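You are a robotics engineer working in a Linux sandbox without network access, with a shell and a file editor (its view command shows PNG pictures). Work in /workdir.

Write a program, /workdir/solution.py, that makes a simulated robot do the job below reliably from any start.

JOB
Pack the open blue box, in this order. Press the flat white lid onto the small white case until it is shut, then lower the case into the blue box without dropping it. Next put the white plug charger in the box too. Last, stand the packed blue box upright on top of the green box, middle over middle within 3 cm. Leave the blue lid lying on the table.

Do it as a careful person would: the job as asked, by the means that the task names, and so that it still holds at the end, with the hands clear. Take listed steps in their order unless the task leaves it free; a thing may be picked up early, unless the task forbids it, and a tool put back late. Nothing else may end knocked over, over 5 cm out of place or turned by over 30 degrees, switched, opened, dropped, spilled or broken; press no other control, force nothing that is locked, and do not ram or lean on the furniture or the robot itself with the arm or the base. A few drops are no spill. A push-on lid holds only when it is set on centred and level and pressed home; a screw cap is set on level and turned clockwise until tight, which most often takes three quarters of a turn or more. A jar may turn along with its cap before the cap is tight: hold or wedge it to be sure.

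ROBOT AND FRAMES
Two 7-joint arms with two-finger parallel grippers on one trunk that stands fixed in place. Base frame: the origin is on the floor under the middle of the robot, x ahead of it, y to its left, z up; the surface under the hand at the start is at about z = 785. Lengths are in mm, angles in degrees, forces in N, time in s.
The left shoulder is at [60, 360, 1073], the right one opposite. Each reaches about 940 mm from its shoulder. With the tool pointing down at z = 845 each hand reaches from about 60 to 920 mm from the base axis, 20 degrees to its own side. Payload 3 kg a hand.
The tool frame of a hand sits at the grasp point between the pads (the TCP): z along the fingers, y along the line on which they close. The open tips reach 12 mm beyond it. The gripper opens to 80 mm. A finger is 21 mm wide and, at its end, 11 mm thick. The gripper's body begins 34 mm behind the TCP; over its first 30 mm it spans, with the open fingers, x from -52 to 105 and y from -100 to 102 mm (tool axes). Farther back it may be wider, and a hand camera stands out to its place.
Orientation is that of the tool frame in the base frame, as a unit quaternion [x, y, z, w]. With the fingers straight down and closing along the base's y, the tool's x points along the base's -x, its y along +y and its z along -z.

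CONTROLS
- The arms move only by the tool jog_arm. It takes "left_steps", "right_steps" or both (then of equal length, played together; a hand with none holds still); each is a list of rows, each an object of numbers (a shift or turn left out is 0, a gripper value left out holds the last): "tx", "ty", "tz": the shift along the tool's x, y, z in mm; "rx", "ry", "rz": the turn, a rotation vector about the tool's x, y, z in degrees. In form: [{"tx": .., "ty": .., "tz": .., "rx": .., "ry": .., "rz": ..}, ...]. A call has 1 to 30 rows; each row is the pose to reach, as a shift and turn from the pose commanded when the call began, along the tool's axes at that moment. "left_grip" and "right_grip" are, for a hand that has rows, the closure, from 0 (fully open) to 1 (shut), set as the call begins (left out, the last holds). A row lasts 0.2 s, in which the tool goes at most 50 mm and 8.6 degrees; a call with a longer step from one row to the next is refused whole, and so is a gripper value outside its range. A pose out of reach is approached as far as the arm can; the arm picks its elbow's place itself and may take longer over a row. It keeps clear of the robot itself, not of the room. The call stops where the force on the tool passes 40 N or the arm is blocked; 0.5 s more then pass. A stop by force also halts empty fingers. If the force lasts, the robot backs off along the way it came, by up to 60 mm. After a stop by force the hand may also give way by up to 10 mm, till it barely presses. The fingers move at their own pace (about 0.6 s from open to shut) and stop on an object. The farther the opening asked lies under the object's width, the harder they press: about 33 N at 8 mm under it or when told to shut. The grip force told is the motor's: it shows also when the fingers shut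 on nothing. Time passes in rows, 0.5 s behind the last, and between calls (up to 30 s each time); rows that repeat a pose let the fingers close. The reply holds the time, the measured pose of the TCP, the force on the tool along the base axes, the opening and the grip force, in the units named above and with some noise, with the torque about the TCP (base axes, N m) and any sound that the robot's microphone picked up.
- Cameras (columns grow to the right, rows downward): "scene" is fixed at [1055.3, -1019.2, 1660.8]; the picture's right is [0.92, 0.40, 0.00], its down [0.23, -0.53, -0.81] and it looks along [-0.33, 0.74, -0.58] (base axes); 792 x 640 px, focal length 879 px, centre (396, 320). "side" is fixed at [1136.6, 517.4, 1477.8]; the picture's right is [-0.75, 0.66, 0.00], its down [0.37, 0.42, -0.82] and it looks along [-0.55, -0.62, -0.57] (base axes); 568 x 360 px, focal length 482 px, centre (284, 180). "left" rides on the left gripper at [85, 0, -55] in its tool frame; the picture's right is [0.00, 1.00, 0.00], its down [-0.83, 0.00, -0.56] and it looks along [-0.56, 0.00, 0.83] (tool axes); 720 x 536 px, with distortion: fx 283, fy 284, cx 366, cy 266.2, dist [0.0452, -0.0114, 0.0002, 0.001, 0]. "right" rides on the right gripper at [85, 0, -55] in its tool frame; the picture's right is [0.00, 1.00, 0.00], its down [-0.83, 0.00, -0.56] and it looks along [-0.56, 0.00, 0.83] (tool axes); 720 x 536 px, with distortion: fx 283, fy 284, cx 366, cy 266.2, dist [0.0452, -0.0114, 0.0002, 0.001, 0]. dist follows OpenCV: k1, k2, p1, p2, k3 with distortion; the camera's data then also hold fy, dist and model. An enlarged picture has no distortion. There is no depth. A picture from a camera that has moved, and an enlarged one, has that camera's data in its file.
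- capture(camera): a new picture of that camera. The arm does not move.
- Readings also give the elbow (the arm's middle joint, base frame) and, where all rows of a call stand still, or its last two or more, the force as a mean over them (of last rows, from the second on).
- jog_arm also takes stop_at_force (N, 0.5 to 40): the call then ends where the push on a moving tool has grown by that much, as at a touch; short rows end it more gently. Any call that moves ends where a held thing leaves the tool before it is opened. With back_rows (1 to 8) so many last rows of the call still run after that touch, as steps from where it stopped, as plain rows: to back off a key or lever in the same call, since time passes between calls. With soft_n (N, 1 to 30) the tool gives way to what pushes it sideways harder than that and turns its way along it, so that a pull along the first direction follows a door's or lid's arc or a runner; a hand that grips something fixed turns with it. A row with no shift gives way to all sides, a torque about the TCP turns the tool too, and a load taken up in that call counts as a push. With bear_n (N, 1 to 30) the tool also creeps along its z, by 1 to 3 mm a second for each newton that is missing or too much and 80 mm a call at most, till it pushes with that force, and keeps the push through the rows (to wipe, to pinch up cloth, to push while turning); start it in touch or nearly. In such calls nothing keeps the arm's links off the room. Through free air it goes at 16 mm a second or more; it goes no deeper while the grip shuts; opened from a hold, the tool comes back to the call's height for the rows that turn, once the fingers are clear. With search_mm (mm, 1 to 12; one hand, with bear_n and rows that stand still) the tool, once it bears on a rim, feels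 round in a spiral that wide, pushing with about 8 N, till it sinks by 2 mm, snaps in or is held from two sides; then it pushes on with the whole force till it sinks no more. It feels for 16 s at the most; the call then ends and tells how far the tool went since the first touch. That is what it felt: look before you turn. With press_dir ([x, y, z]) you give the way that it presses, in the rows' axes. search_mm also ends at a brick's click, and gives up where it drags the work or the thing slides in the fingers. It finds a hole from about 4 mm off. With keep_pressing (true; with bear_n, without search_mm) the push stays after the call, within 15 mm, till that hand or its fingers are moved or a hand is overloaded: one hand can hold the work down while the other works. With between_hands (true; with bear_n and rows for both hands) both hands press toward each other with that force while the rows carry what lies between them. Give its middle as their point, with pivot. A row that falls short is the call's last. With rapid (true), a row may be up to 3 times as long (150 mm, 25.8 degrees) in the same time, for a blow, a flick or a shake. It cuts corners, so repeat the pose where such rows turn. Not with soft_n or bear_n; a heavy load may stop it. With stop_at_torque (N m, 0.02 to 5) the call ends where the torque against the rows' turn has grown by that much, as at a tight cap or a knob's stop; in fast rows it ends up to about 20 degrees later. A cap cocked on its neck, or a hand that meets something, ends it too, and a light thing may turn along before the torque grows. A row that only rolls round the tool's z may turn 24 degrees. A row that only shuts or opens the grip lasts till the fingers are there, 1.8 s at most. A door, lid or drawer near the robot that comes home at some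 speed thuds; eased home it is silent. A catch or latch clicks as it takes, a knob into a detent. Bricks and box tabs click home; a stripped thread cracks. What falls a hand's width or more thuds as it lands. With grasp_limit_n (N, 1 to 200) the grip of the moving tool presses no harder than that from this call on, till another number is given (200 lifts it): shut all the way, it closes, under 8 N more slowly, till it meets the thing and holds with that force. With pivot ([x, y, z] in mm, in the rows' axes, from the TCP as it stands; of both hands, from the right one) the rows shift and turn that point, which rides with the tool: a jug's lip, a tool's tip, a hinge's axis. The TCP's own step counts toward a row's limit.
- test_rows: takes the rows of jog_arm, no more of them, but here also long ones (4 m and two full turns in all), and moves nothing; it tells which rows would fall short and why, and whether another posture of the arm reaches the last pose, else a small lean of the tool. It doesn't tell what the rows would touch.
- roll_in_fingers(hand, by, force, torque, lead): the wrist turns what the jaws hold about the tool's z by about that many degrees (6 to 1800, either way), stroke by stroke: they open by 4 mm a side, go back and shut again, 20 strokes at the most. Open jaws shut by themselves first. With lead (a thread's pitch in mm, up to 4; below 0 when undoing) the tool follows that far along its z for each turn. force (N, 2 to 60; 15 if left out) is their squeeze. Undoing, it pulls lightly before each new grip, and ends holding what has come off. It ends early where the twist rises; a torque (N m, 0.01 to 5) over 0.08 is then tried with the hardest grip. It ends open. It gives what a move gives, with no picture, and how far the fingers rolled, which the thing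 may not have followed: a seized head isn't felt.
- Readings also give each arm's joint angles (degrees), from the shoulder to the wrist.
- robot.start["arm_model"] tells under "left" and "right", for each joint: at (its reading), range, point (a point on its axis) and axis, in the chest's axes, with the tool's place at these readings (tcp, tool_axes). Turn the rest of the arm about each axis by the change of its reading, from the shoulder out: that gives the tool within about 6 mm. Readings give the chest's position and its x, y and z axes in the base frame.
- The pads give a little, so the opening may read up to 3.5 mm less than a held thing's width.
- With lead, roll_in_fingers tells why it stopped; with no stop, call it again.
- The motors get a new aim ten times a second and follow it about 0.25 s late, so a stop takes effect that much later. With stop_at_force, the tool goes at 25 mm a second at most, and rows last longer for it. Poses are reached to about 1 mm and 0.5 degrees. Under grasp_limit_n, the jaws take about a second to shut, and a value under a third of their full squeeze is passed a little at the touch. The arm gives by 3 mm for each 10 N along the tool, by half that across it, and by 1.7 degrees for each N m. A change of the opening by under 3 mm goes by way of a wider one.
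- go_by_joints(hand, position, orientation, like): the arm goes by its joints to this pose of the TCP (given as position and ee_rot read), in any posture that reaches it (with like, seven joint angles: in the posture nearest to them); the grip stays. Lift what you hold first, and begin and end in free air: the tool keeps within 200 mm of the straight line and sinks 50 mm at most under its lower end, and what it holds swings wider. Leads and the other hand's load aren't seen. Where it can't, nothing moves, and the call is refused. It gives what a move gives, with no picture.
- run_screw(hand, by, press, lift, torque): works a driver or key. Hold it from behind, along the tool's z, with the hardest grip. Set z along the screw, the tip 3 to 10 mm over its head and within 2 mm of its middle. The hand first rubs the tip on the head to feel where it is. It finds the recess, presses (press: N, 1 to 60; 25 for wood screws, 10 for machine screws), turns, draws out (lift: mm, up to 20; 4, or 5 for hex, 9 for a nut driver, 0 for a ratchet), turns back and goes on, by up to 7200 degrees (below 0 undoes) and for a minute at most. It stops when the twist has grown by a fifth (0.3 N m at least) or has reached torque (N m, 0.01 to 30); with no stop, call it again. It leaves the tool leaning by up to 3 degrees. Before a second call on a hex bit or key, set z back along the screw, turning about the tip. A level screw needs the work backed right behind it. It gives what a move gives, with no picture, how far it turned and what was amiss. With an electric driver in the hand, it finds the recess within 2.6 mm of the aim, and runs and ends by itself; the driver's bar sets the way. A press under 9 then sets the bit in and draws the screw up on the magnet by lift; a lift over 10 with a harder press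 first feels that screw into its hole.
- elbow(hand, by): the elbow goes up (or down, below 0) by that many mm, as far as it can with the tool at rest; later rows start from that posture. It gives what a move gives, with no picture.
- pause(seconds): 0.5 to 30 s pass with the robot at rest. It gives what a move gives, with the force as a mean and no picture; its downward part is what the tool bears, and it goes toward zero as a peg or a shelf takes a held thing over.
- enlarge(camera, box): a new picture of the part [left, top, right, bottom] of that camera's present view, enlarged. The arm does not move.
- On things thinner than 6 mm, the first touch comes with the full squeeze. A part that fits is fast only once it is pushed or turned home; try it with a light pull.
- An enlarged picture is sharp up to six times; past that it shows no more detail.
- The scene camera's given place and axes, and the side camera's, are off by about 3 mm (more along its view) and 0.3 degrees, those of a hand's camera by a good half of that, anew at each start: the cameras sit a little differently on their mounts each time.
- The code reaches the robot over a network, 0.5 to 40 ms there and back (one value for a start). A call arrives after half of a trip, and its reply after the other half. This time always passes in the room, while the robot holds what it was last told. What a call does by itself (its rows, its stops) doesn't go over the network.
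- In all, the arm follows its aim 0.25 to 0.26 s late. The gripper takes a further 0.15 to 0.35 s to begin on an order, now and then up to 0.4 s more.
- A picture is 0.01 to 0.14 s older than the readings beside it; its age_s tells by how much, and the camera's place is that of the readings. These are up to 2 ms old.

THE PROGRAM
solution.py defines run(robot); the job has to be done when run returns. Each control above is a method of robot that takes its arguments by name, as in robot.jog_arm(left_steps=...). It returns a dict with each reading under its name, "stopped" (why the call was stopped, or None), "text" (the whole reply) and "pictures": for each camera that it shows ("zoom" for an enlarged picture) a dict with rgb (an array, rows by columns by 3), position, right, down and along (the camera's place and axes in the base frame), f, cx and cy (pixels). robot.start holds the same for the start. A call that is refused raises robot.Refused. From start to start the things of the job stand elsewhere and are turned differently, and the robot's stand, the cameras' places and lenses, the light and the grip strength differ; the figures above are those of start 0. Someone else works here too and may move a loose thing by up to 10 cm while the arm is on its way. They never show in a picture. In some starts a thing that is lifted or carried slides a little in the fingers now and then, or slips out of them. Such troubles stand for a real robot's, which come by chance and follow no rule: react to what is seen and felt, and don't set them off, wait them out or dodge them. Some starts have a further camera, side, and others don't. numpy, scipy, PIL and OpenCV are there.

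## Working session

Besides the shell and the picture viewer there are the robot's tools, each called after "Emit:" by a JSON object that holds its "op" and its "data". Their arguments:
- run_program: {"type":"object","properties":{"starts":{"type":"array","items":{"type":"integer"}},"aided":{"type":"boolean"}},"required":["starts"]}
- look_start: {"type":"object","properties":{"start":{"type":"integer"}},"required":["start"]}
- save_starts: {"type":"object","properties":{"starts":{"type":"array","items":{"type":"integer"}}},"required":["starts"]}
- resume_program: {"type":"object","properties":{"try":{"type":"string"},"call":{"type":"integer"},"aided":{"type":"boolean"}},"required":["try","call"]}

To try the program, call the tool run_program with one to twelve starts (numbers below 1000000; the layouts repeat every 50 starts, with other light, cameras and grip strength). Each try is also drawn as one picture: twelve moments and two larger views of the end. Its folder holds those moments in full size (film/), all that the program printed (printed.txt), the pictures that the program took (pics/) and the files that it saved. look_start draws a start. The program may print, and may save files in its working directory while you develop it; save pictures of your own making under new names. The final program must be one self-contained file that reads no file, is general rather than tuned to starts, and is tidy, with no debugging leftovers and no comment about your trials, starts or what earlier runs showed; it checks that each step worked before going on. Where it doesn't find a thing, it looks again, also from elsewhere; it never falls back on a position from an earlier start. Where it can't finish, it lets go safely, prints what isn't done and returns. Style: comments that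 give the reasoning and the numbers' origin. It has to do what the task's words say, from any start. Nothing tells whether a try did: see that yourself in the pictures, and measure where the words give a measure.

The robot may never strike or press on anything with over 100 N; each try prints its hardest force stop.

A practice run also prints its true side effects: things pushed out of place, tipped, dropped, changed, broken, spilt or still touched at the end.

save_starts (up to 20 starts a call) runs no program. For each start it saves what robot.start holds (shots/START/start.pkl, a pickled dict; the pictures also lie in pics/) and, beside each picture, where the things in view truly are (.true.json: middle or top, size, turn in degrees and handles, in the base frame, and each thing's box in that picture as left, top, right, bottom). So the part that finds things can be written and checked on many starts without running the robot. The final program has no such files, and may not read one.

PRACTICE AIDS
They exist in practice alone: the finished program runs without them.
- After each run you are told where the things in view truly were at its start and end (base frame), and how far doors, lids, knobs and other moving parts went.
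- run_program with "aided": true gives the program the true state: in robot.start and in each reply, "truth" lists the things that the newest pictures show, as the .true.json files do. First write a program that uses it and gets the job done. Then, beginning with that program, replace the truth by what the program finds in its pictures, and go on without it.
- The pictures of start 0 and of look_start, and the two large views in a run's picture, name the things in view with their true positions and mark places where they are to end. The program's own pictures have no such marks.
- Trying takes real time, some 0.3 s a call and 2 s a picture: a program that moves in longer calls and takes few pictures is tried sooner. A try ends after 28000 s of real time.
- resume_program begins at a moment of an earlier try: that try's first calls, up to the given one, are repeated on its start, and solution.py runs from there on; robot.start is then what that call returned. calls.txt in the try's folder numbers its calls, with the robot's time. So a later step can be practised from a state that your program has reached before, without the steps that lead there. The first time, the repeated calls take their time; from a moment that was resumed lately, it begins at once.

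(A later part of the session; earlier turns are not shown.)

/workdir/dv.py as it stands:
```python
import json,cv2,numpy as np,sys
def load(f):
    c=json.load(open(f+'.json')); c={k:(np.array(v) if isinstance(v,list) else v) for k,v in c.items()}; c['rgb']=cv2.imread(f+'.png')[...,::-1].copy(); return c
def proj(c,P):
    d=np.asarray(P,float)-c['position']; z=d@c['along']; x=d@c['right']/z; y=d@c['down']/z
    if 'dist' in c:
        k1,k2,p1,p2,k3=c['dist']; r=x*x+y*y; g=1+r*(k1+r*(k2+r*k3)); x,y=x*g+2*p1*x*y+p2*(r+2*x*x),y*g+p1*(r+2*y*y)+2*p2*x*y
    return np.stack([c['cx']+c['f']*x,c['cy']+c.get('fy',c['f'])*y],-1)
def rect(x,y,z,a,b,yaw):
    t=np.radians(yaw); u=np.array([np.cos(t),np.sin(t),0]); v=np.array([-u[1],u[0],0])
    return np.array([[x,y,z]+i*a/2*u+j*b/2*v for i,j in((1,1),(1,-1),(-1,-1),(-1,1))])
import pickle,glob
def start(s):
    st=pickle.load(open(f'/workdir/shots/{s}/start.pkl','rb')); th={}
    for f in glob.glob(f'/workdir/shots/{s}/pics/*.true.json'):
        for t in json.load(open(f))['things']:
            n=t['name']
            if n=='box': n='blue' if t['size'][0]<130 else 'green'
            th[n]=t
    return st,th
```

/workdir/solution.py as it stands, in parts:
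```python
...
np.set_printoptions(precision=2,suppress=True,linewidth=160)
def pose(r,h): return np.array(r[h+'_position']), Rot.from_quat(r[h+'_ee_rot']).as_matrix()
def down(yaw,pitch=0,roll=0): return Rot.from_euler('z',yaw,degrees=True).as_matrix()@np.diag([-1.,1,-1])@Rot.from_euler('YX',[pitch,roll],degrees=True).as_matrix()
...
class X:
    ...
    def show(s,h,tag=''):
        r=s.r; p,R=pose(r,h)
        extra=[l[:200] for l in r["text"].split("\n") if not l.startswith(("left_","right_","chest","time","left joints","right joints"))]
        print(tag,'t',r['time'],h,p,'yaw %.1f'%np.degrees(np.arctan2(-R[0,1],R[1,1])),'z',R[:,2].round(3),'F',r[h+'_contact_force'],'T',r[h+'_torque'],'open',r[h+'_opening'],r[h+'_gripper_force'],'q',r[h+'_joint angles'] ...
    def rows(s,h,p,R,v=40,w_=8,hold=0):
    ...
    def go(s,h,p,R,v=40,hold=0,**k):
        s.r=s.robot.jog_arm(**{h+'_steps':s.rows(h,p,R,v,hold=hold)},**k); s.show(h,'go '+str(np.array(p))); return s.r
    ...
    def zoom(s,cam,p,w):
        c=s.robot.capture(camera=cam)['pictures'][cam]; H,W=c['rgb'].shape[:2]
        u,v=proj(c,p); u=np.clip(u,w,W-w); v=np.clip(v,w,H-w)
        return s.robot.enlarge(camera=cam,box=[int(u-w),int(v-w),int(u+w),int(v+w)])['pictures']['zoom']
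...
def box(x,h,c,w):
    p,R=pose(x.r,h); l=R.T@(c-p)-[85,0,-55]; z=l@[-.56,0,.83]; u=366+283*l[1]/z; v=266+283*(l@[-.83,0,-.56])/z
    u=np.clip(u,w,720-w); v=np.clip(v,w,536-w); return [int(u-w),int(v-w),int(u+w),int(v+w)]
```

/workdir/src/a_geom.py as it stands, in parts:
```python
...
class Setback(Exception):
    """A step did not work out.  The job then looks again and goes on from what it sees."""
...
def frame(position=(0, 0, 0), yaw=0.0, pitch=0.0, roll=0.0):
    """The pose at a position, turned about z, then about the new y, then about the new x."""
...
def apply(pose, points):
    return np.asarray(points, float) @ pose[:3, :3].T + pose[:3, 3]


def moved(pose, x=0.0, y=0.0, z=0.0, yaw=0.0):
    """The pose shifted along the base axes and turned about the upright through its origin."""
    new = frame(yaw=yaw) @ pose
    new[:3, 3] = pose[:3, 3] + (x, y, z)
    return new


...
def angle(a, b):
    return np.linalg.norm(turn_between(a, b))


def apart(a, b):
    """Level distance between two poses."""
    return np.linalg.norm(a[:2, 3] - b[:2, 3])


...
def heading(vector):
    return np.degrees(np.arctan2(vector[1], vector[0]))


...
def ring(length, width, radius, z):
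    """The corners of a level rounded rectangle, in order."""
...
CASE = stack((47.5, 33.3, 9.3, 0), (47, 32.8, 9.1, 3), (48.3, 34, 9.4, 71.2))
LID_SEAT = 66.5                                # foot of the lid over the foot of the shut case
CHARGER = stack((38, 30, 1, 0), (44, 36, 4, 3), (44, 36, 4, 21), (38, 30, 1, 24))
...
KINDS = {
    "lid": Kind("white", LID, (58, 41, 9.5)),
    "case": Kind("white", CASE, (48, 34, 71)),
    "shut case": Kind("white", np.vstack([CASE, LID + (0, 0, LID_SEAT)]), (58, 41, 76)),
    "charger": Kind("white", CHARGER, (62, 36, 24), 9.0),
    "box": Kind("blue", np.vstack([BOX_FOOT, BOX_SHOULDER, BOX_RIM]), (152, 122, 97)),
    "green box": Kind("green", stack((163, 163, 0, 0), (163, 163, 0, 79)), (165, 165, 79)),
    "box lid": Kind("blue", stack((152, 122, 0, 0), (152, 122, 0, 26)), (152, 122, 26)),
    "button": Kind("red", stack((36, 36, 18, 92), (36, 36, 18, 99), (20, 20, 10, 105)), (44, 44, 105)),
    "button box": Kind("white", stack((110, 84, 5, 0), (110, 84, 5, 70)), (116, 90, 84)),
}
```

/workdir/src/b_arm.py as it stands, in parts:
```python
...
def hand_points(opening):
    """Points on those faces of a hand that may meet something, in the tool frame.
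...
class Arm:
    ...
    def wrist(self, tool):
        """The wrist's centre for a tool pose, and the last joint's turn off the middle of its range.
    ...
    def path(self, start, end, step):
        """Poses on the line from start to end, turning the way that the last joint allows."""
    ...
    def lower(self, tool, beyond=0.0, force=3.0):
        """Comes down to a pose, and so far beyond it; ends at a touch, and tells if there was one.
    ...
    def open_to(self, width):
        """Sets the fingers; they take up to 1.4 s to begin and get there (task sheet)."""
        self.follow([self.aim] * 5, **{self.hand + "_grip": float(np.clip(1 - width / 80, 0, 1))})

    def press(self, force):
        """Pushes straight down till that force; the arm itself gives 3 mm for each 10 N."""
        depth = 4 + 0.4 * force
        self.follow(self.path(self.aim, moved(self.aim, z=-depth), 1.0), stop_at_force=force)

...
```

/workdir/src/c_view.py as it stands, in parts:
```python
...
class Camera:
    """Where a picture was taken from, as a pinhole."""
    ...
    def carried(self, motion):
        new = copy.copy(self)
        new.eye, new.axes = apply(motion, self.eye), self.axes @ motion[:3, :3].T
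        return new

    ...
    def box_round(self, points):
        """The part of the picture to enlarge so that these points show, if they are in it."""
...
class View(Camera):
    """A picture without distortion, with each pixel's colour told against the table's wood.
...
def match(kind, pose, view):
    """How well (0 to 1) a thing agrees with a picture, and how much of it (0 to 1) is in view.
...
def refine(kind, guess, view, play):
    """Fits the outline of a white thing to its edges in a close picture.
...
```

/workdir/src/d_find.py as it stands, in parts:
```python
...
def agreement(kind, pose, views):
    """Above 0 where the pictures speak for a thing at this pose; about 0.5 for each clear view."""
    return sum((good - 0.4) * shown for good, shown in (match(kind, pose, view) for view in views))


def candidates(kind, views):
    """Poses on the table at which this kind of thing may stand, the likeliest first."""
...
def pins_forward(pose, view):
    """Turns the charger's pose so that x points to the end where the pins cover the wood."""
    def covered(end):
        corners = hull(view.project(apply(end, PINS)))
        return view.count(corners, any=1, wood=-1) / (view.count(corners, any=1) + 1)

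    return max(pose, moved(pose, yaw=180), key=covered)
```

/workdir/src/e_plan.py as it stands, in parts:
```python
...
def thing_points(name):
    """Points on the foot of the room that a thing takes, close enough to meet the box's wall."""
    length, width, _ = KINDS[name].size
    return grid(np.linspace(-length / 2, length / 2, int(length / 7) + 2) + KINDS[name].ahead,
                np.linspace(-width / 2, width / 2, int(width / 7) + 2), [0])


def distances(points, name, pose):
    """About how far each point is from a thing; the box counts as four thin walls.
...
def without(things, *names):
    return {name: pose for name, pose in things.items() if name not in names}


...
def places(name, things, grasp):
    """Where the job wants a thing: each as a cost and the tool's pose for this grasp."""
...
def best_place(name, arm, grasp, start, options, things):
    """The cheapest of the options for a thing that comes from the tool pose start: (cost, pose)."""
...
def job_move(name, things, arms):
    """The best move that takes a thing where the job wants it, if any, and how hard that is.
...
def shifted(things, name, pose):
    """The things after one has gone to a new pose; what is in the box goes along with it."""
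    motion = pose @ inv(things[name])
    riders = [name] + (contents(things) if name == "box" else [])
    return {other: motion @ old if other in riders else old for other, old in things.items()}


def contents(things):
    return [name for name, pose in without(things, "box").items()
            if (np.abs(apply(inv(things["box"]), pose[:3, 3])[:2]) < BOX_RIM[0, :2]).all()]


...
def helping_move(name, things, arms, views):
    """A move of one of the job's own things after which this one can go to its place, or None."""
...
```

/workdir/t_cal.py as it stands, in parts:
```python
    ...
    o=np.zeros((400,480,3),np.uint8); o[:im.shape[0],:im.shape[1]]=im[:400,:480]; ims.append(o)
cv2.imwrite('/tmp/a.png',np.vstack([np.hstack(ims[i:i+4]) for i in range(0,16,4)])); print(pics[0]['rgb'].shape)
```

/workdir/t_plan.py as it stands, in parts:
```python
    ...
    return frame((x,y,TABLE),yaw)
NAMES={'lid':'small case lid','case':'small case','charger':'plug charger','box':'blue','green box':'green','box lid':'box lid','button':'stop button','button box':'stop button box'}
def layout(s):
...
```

```bash
cd /workdir; cat > t_map.py <<'EOF'
from t_plan import *
ims=[]
for s in map(int,sys.argv[1:]):
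    st,T=layout(s); im=np.full((640,640,3),255,np.uint8)
    P=lambda p: np.int32(np.c_[320-np.atleast_2d(p)[:,1]*.55,600-np.atleast_2d(p)[:,0]*.6*.9166])
    for y in(360,-360):
        for r in (800,900): cv2.circle(im,tuple(P([60,y])[0]),int(r*.55),(200,200,200),1)
    for k,p in T.items():
        K=KINDS[k]; cv2.polylines(im,[P(apply(p,ring(K.size[0],K.size[1],0,0)+(K.ahead,0,0)))],True,(0,0,200),1); cv2.putText(im,k[:5],tuple(P(p[:3,3])[0]),0,.4,(0,0,0))
    cv2.putText(im,str(s),(10,30),0,1,(0,0,0),2); ims.append(im[:480])
    print(s,{k:(int(p[0,3]),int(p[1,3]),int(heading(p[:,0])),int(min(np.hypot(p[0,3]-60,abs(p[1,3])-360),999))) for k,p in T.items() if k in('lid','case','charger')})
cv2.imwrite('/tmp/a.png',np.vstack([np.hstack(ims[i:i+3]) for i in range(0,len(ims),3)]))
EOF
python3 t_map.py 0 1 3 9 11 14 29 35 28
```

```text
0 {'case': (873, -48, -126, 870), 'charger': (886, -303, 103, 827), 'lid': (869, 77, 91, 857)}
1 {'case': (901, -190, -3, 858), 'charger': (884, -443, 77, 829), 'lid': (824, -17, 90, 837)}
3 {'case': (824, 215, -16, 777), 'charger': (764, 81, -82, 757), 'lid': (869, 107, 90, 848)}
9 {'lid': (878, 150, 90, 844), 'case': (636, -41, -54, 658), 'charger': (860, -150, -64, 826)}
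11 {'case': (726, 344, 65, 666), 'charger': (748, 39, -111, 759), 'lid': (864, 237, -91, 813)}
14 {'case': (900, -8, 98, 910), 'charger': (780, -336, -83, 721), 'lid': (868, 81, 91, 855)}
29 {'case': (844, -256, -110, 790), 'charger': (734, -57, 168, 739), 'lid': (872, 32, 90, 875)}
35 {'lid': (820, 148, 90, 789), 'case': (686, 32, -172, 706), 'charger': (840, 53, -158, 838)}
28 {'lid': (820, 157, 90, 786), 'case': (810, -144, 52, 780), 'charger': (730, -12, 16, 755)}
```

View /tmp/a.png

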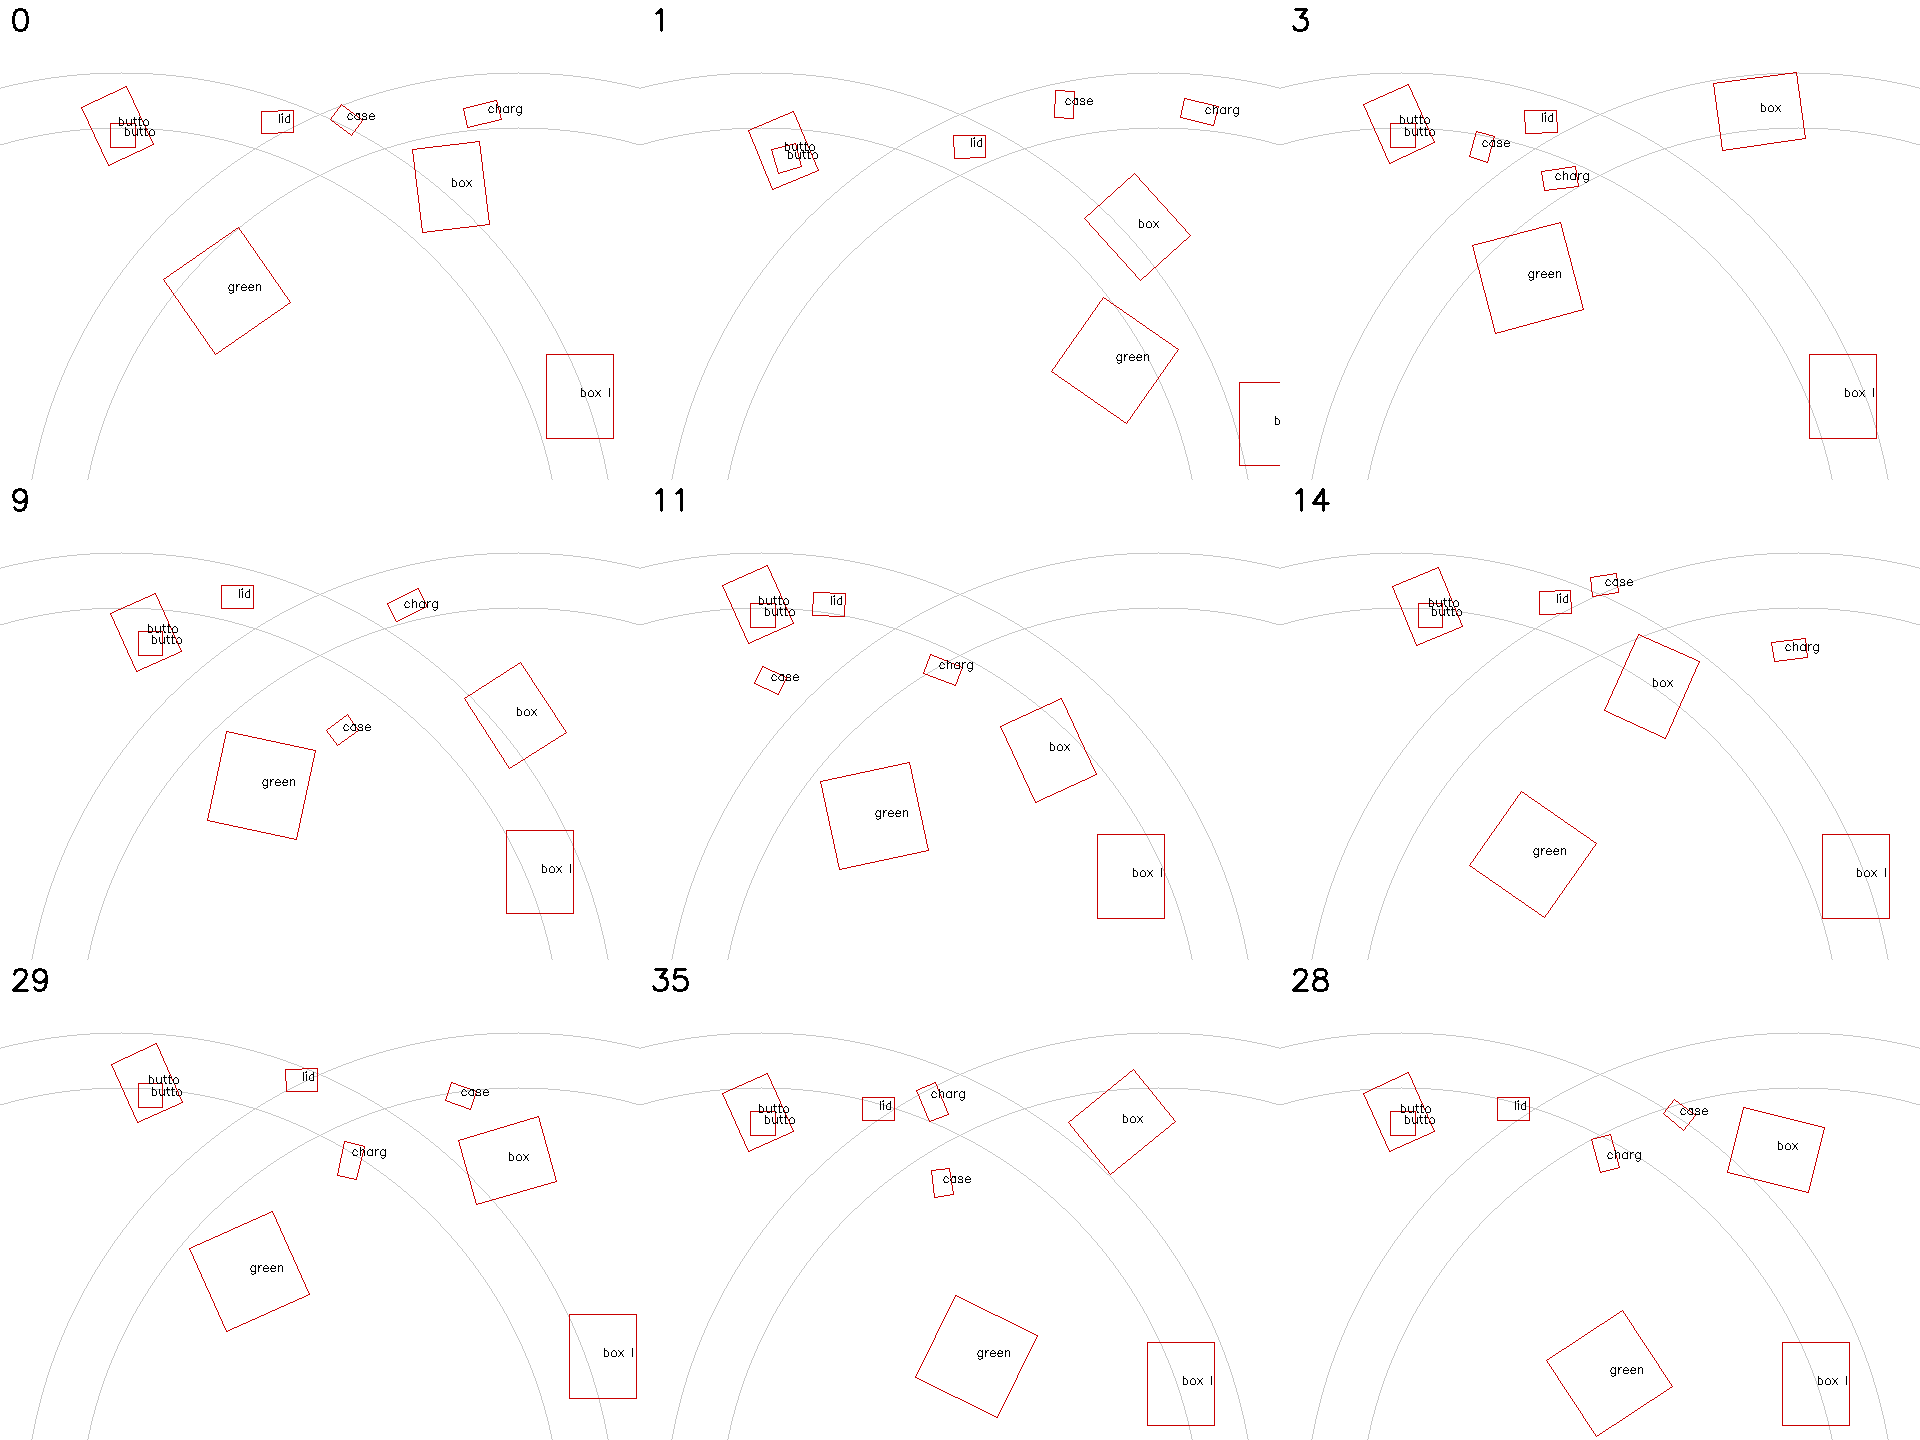

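```bash
cd /workdir; cat > src/f_job.py <<'EOF'


# ---------------------------------------------------------------------------- looking

ON_TABLE = np.diag([20, 20, 2, 0, 0, 20.0])[[0, 1, 2, 5]]     # 2 mm in height: the camera's mount
IN_HAND = np.diag([8, 2, 8, 1, 15, 1.0])       # tool axes: it can slide and turn between the pads


class Eyes:
    """The cameras, and what they have shown of the things on the table."""

    def __init__(self, robot, arms):
        self.robot, self.arms = robot, {arm.hand: arm for arm in arms}
        self.things = {}                       # name: pose
        self.views = {}                        # the newest whole picture of each camera
        self.mounts = {}                       # a hand's camera in its tool frame
        for camera, picture in robot.start["pictures"].items():
            self.views[camera] = View(picture, None, self.hiders(camera))
            if camera in self.arms:
                self.mounts[camera] = Camera(picture).carried(inv(self.arms[camera].pose))

    def hiders(self, camera):
        return [part for hand, arm in self.arms.items() for part in arm.hiders(hand == camera)]

    def camera(self, camera):
        if camera in self.arms:
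            return self.mounts[camera].carried(self.arms[camera].pose)
        return self.views[camera]

    def capture(self, camera, covered=()):
        picture = self.robot.capture(camera=camera)["pictures"][camera]
        self.views[camera] = View(picture, self.views[camera].wood, self.hiders(camera) + list(covered))
        return self.views[camera]

    def zoom(self, camera, name, pose, covered=(), own=False):
        """An enlarged picture of a thing and the 25 mm round it."""
        points = apply(pose, KINDS[name].outline)
        points = np.vstack([points + 25 * way for way in np.vstack([np.eye(3), -np.eye(3)])])
        picture = self.robot.enlarge(camera=camera, box=self.camera(camera).box_round(points))
        return View(picture["pictures"]["zoom"], self.views[camera].wood,
                    ([] if own else self.hiders(camera)) + list(covered))

    def measure(self, name, guess, camera, covered=()):
        """The pose of a thing that stands near a guess, from one close picture; None if it is not there."""
        view = self.zoom(camera, name, guess, covered)
        if KINDS[name].colour != "white":
            pose = fit(name, guess, [view])
            good, shown = match(name, pose, view)
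            log("measure", name, camera, pose, good, shown)
            return pose if good > 0.75 and shown > 0.3 else None
        for any_yaw in (False, True):
            pose, edges = refine(name, fit(name, guess, [view], any_yaw), view, ON_TABLE)
            log("measure", name, camera, pose, edges, *match(name, pose, view))
            if edges > 0.65 and match(name, pose, view)[1] > 0.5:     # the wrong thing gets 0.55 at most
                return pins_forward(pose, view) if name == "charger" else pose
        return None

    def update(self, name, camera, covered=()):
        """Measures a known thing anew.  Its height stays: that is known better than it is seen."""
        pose = self.measure(name, self.things[name], camera, covered)
        if pose is not None:
            self.put(name, moved(pose, z=self.things[name][2, 3] - pose[2, 3]))
        return pose

    def put(self, name, pose):
        self.things = shifted(self.things, name, pose) if name in self.things else {**self.things, name: pose}

    def in_hand(self, arm, name, grasp):
        """The grasp as it is now, for a white thing that may have slid; None if it does not show."""
        guess = arm.pose @ inv(grasp.tool)
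        view = self.zoom(arm.hand, name, guess, own=True)
        pose, edges = refine(name, guess, view, IN_HAND @ np.kron(np.eye(2), arm.pose[:3, :3].T))
        log("in hand", name, arm.hand, pose, edges, (inv(guess) @ pose)[:3, 3], angle(guess, pose))
        return grasp._replace(tool=inv(pose) @ arm.pose) if edges > 0.6 else None

    def search(self, name, covered=()):
        """Finds a thing anywhere in the newest pictures; tells whether it did."""
        views = list(self.views.values())
        others = without(self.things, name, *(contents(self.things) if name in self.things and name == "box" else ()))
        for pose in candidates(name, views)[:4]:
            if any(apart(pose, other) < min(KINDS[n].size[:2]) / 2 for n, other in others.items()):
                continue                       # that is another thing, known already
            if KINDS[name].colour != "white":
                self.put(name, pose)
                return True
            # The small white things look much alike from afar: enlarge the clearest views.
            for camera in sorted(self.views, key=lambda c: -np.prod(match(name, pose, self.views[c])))[:2]:
                exact = self.measure(name, pose, camera, covered)
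                if exact is not None:
                    self.put(name, moved(exact, z=TABLE - exact[2, 3]))
                    return True
        return False

    def survey(self, names, covered=(), fresh=True):
        """Looks whether the things are still where they were, seeks the others; returns those not found."""
        if fresh:
            for camera in self.views:
                self.capture(camera, covered)
        views = list(self.views.values())
        gone = [name for name in names if name not in self.things or agreement(name, self.things[name], views) < 0.3]
        log("survey", gone, [(name, round(agreement(name, self.things[name], views), 2)) for name in names if name in self.things])
        self.things = without(self.things, *(name for name in gone if name != "box"))
        return [name for name in gone if not self.search(name, covered)]

    def find_bystanders(self):
        """The things that are only to be kept clear of.  The stop button leads to its grey box."""
        self.search("box lid")
        if self.search("button"):
            self.put("button box", fit("button box", self.things["button"], list(self.views.values()), True))


# ---------------------------------------------------------------------------- the job

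class Job:
    def __init__(self, robot):
        self.arms = [Arm(robot, hand) for hand in ("left", "right")]
        self.eyes = Eyes(robot, self.arms)
        self.todo = ["lid", "shut case", "charger", "box"]     # each goes to its place, in this order
        self.load = None                       # the Move of the thing in a hand

    @property
    def things(self):
        return self.eyes.things

    def loose(self):
        """The job's things that should be standing on the table now."""
        names = ["box", "green box"] + (["case", "lid"] if "lid" in self.todo else ["shut case"]) + ["charger"]
        return [name for name in names if name in self.todo or name in ("case", "green box")]

    # ---- moving

    def travel(self, arm, tool):
        """Up, across at the least height that clears everything on the way, and down to a pose."""
        points, margin = hand_points(round(arm.opening)), 30
        things = self.things
        if self.load and self.load.arm is arm:
            points = np.vstack([points, apply(inv(self.load.grasp.tool), thing_points(self.load.name))])
            things, margin = without(things, self.load.name, *(contents(things) if self.load.name == "box" else ())), 14
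        level = TABLE
        for pose in arm.path(arm.aim, tool, 25) + [arm.aim]:
            cloud = np.vstack([apply(pose, points), arm.wrist(pose)[0] + WRIST])
            floor = np.full(len(cloud), TABLE if margin < 30 else TABLE + 80)
            for name, other in things.items():
                over = distances(cloud * (1, 1, 0), name, other) < (70 if name == "box" else 15) * 0 + 15
                floor[over] = np.maximum(floor[over], other[2, 3] + KINDS[name].size[2])
            level = max(level, pose[2, 3] + (floor - cloud[:, 2]).max() + margin)
        step = 45 if margin == 30 else 25
        if level > arm.aim[2, 3] + 1:
            arm.go(moved(arm.aim, z=level - arm.aim[2, 3]), step)
        arm.go(moved(tool, z=max(level - tool[2, 3], 0)), step)
        if level > tool[2, 3] + 1:
            arm.lower(tool)

    def rest(self, arm):
        if np.linalg.norm(arm.pose[:3, 3] - arm.rest[:3, 3]) > 20:
            self.travel(arm, arm.rest)

    def take(self, choose):
        """Picks up a thing by the move that choose() gives, asking again after each closer look."""
        for _ in range(4):
            move = choose()
            name, arm, grasp = move.name, move.arm, move.grasp
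            log("move", name, arm.hand, self.things[name] @ grasp.tool, move.cost, grasp.width)
            for other in self.arms:
                if other is not arm:
                    self.rest(other)
            before = self.things[name] @ grasp.tool
            arm.open_to(min(grasp.width + SPARE, 80))
            self.travel(arm, moved(before, z=60))
            if self.eyes.update(name, arm.hand) is None:
                raise Setback(f"the {name} is not where it was")
            tool = min((self.things[name] @ frame(yaw=yaw) @ grasp.tool for yaw in (0, 180)), key=lambda t: angle(t, before))
            if apart(tool, before) < 15 and angle(tool, before) < 15:
                break
        grasp = grasp._replace(tool=inv(self.things[name]) @ tool)
        arm.go(moved(tool, z=40))
        if arm.lower(tool):
            raise Setback(f"the fingers met something on their way to the {name}")
        grasp = grasp._replace(tool=inv(self.things[name]) @ arm.pose)
        arm.open_to(0)
        log("closed", name, arm.hand, arm.pose, arm.opening)
        if abs(arm.opening - grasp.width) > 4:
            raise Setback(f"the fingers missed the {name}")
        self.load = move._replace(grasp=grasp)

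    def let_go(self):
        move, self.load = self.load, None
        arm = move.arm
        pose = arm.pose @ inv(move.grasp.tool)
        arm.open_to(move.grasp.width + RELEASE)
        arm.go(moved(arm.aim, z=60))
        return frame(pose[:3, 3], heading(pose[:, 0]))

    def carry(self, tool):
        self.travel(self.load.arm, tool)
        if self.load.arm.opening < self.load.grasp.width / 2:
            raise Setback(f"the {self.load.name} slipped out of the fingers")

    def regrasp(self):
        move = self.load
        grasp = self.eyes.in_hand(move.arm, move.name, move.grasp)
        if grasp is None:
            raise Setback(f"the {move.name} does not show in the hand")
        self.load = move._replace(grasp=grasp)

    def covered(self):
        move = self.load
        points = apply(move.arm.pose @ inv(move.grasp.tool), KINDS[move.name].outline)
        return [points.mean(axis=0) + 1.08 * (points - points.mean(axis=0))]

    def place(self):
        move = self.load
        _, tool = best_place(move.name, move.arm, move.grasp, move.arm.pose,
                             places(move.name, self.things, move.grasp),
                             without(self.things, move.name, *(contents(self.things) if move.name == "box" else ())))
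        if tool is None:
            raise Setback(f"there is no way to put the {move.name} in its place")
        return tool

    def set_aside(self, move):
        goal = move.place @ inv(move.grasp.tool)
        self.take(lambda: move)
        arm = self.load.arm
        tool = min((goal @ frame(yaw=yaw) @ self.load.grasp.tool for yaw in (0, 180)), key=lambda t: angle(t, move.place))
        self.carry(moved(tool, z=14))
        arm.lower(tool, beyond=8)
        pose = self.let_go()
        self.eyes.put(move.name, moved(pose, z=TABLE - pose[2, 3]))
        self.eyes.update(move.name, arm.hand)

    def fetch(self, name):
        for _ in range(4):
            if job_move(name, self.things, self.arms)[0]:
                return self.take(lambda: job_move(name, self.things, self.arms)[0])
            move = helping_move(name, self.things, self.arms, list(self.eyes.views.values()))
            if move is None:
                break
            self.set_aside(move)
        raise Setback(f"no way was found to move the {name}")

    # ---- the steps

    def shut_case(self):
        self.fetch("lid")
        arm = self.load.arm
        for _ in range(4):
            tool = self.place()
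            back = tool[:2, 0] / np.linalg.norm(tool[:2, 0]) * -15
            self.carry(moved(tool, *back, 32))
            self.regrasp()
            case = self.eyes.update("case", arm.hand, self.covered())
            if case is None:
                raise Setback("the case is not where it was")
            tool = self.place()
            tool = moved(tool, z=case[2, 3] - TABLE)
            arm.go(moved(tool, z=12))
            arm.lower(tool, beyond=4, force=2)
            log("seat", "lid", arm.hand, arm.pose, (arm.pose - tool)[:3, 3], arm.heard)
            if arm.pose[2, 3] - tool[2, 3] < 2.3:
                break
        else:
            raise Setback("the lid does not go over the rim")
        for force in (15, 25):
            if "snap" not in arm.heard:
                arm.press(force)
                log("press", "lid", arm.hand, arm.pose, (arm.pose - tool)[:3, 3], arm.heard)
        snapped = "snap" in arm.heard
        self.let_go()
        self.eyes.put("shut case", self.things["case"])
        self.eyes.things = without(self.things, "lid", "case")
        if not snapped:
            log("NO SNAP")

    def pack(self, name):
        self.fetch(name)
        arm = self.load.arm
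        tool = self.place()
        self.carry(moved(tool, z=115 if name == "shut case" else 70))
        self.regrasp()
        if self.eyes.update("box", arm.hand, self.covered()) is None:
            raise Setback("the box is not where it was")
        tool = self.place()
        arm.go(moved(tool, z=arm.aim[2, 3] - tool[2, 3]))
        touched = arm.lower(tool, beyond=6 if name == "shut case" else 0)
        log("lowered", name, arm.hand, arm.pose, (arm.pose - tool)[:3, 3], touched)
        pose = self.let_go()
        self.eyes.put(name, moved(pose, z=TABLE + BOX_FLOOR - pose[2, 3]))

    def stack(self):
        self.fetch("box")
        arm = self.load.arm
        tool = self.place()
        self.carry(moved(tool, z=16))
        arm.lower(tool, beyond=8)
        log("lowered", "box", arm.hand, arm.pose, (arm.pose - tool)[:3, 3])
        self.eyes.put("box", self.let_go())

    def run(self):
        missing = self.eyes.survey(self.loose(), fresh=False)
        self.eyes.find_bystanders()
        steps = {"lid": self.shut_case, "shut case": lambda: self.pack("shut case"),
                 "charger": lambda: self.pack("charger"), "box": self.stack}
        setbacks = 0
        while self.todo and setbacks < 3:
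            try:
                if missing:
                    raise Setback(f"not found: {missing}")
                steps[self.todo[0]]()
                self.todo.pop(0)
            except Setback as trouble:
                print("SETBACK", trouble)
                setbacks += 1
                if self.load:
                    log("holding at setback", self.load.arm.opening)
                    return
                for arm in self.arms:
                    self.rest(arm)
                missing = self.eyes.survey(self.loose())
        for arm in self.arms:
            self.rest(arm)


def run(robot):
    Job(robot).run()
EOF
cat > src/z_dev.py <<'EOF'


# ---------------------------------------------------------------------------- development harness
import time as _time
np.set_printoptions(precision=1, suppress=True, linewidth=200)
cv2.setNumThreads(1)
_TRUE, _N, _LINES, _ARMS = {}, [0, 0], [], []
_NAMES = {'lid': 'small case lid', 'case': 'small case', 'shut case': 'small case', 'charger': 'plug charger', 'box': 'blue', 'green box': 'green'}
def _note(reply):
    for t in reply.get('truth', []):
        n = t['name']
        if n == 'box': n = 'blue' if t['size'][0] < 130 else 'green'
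        _TRUE[n] = t
def _fmt(a):
    if isinstance(a, np.ndarray) and a.shape == (4, 4):
        return '(%.1f %.1f %.1f y%.1f t%.0f)' % (*a[:3, 3], heading(a[:, 1]) - 90, np.degrees(np.arccos(min(1, abs(a[2, 2])))))
    if isinstance(a, (float, np.floating)): return '%.2f' % a
    return str(a)
def _true(name):
    t = _TRUE.get(_NAMES.get(name))
    if not t: return ''
    x, y, z = t['centre']; yaw = t['yaw']
    if name == 'charger': x -= 9 * np.cos(np.radians(yaw)); y -= 9 * np.sin(np.radians(yaw))
    return 'TRUE(%.0f %.0f %.0f y%.0f t%.0f)' % (x, y, t['foot_top_z'][0], yaw + 90 * (name == 'box'), t['tilt'])
def log(*a):
    _LINES.append('%d %.0fs ' % tuple(_N) + ' '.join(map(_fmt, a)) + ' ' + (_true(a[1]) if len(a) > 1 and isinstance(a[1], str) else ''))
_print = print
def print(*a):
    log('SAY', *map(str, a)); _print(*a)
class _Spy:
    def __init__(s, robot): s.robot = robot; s.start = robot.start; s.Refused = robot.Refused; _note(robot.start)
    def __getattr__(s, k):
        def call(**kw):
            r = getattr(s.robot, k)(**kw); _N[0] += 1; _N[1] = r.get('time', _N[1]); _note(r)
            if k == 'jog_arm':
                h = 'left' if 'left_steps' in kw else 'right'
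                tr = {n[-4:]: (t['centre'], t['yaw'], t['tilt']) for n, t in _TRUE.items() if n in _NAMES.values() and np.linalg.norm(np.subtract(t['centre'], r[h + '_position'])) < 110}
                _LINES.append('   .%d %s %s o%.1f F%s n%d %s %s %s' % (_N[0], h[0], np.array(r[h + '_position']), r[h + '_opening'], np.array(r[h + '_contact_force']), len(kw[h + '_steps']), r.get('heard') or '', (r['stopped'] or '')[:130], tr))
            return r
        return call
_run = run
def run(robot):
    t = _time.process_time()
    try:
        _run(_Spy(robot))
    finally:
        log('END cpu %.0f' % (_time.process_time() - t))
        open('log.txt', 'w').write('\n'.join(_LINES) + '\n')
EOF
cat > build.sh <<'EOF'
#!/bin/bash
cd /workdir; cat src/[a-y]_*.py src/z_dev.py > solution.py; python3 -c "import ast;ast.parse(open('solution.py').read())"; wc -l solution.py
EOF
chmod +x build.sh; ./build.sh
```

```text
1131 solution.py
```

Emit:
{"op": "run_program", "data": {"starts": [2,7], "aided": true}}

```text
start 2: the program ran to its end; ended at 49 s after 39 calls; force stops 0; side effects: none; picture: runs/013_start2/film.png
truly, at the start (base frame, mm): small case middle [682.0, 26.0, 820.0], turned -119.0 degrees; box middle [795.0, -392.0, 833.0], turned 88.0 degrees; plug charger middle [675.0, -96.0, 797.0], turned -107.0 degrees; box middle [419.0, -183.0, 824.0], turned 5.0 degrees; curled paper middle [580.0, -489.0, 803.0]; box lid middle [320.0, -533.0, 798.0], turned 90.0 degrees
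truly, at the end (base frame, mm): small case middle [683.0, 25.0, 820.0], turned -119.0 degrees; box middle [795.0, -392.0, 833.0], turned 88.0 degrees; plug charger middle [675.0, -96.0, 797.0], turned -107.0 degrees; box middle [419.0, -183.0, 824.0], turned 5.0 degrees; box lid middle [320.0, -533.0, 798.0], turned 90.0 degrees; curled paper middle [580.0, -489.0, 803.0]; turntable switch middle [545.0, -765.0, 835.0], turned to -9.0 degrees (shut -9.0, open 9.0)
truly, parts that move: turntable switch turns from -9 (shut) to 9 (open) degrees: -9 at the start, -9 to -9 on the way, -9 at the end; stop button slides from 0 (shut) to 6 (open) mm: 0 at the start, 0 to 0 on the way, 0 at the end
SETBACK the left arm fell short
SETBACK not found: ['lid']
SETBACK not found: ['lid']

start 7: the program ran to its end; ended at 129 s after 79 calls; force stops 0; side effects: none; picture: runs/013_start7/film.png
truly, at the start (base frame, mm): small case middle [683.0, 120.0, 820.0], turned -120.0 degrees; box middle [511.0, -215.0, 833.0], turned 43.0 degrees; plug charger middle [746.0, -299.0, 797.0], turned -93.0 degrees; box middle [425.0, 329.0, 824.0], turned -8.0 degrees; curled paper middle [580.0, -439.0, 803.0]; stop button middle [794.0, 408.0, 884.0], slid to 0.0 (shut 0.0, open 6.0); box lid middle [320.0, -385.0, 798.0], turned 90.0 degrees; stop button box middle [827.0, 423.0, 827.0], turned 24.0 degrees
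truly, at the end (base frame, mm): small case middle [390.0, 330.0, 903.0], turned 174.0 degrees; box middle [423.0, 326.0, 912.0], turned 83.0 degrees; plug charger middle [453.0, 321.0, 880.0], turned -8.0 degrees; box middle [425.0, 329.0, 824.0], turned -8.0 degrees; small case lid middle [390.0, 330.0, 938.0], turned -7.0 degrees; box lid middle [320.0, -385.0, 798.0], turned 90.0 degrees; curled paper middle [580.0, -439.0, 803.0]; turntable switch middle [546.0, -715.0, 835.0], turned to -9.0 degrees (shut -9.0, open 9.0); turntable platter middle [410.0, -780.0, 837.0], turned to -0.0 degrees (shut 0.0, open 360.0); scan turntable middle [435.0, -780.0, 809.0], turned 90.0 degrees
truly, parts that move: stop button slides from 0 (shut) to 6 (open) mm: 0 at the start, 0 to 0 on the way, 0 at the end; turntable switch turns from -9 (shut) to 9 (open) degrees: -9 at the start, -9 to -9 on the way, -9 at the end; turntable platter turns from 0 (shut) to 360 (open) degrees: -0 at the start, -0 to -0 on the way, -0 at the end
SETBACK the charger is not where it was
```

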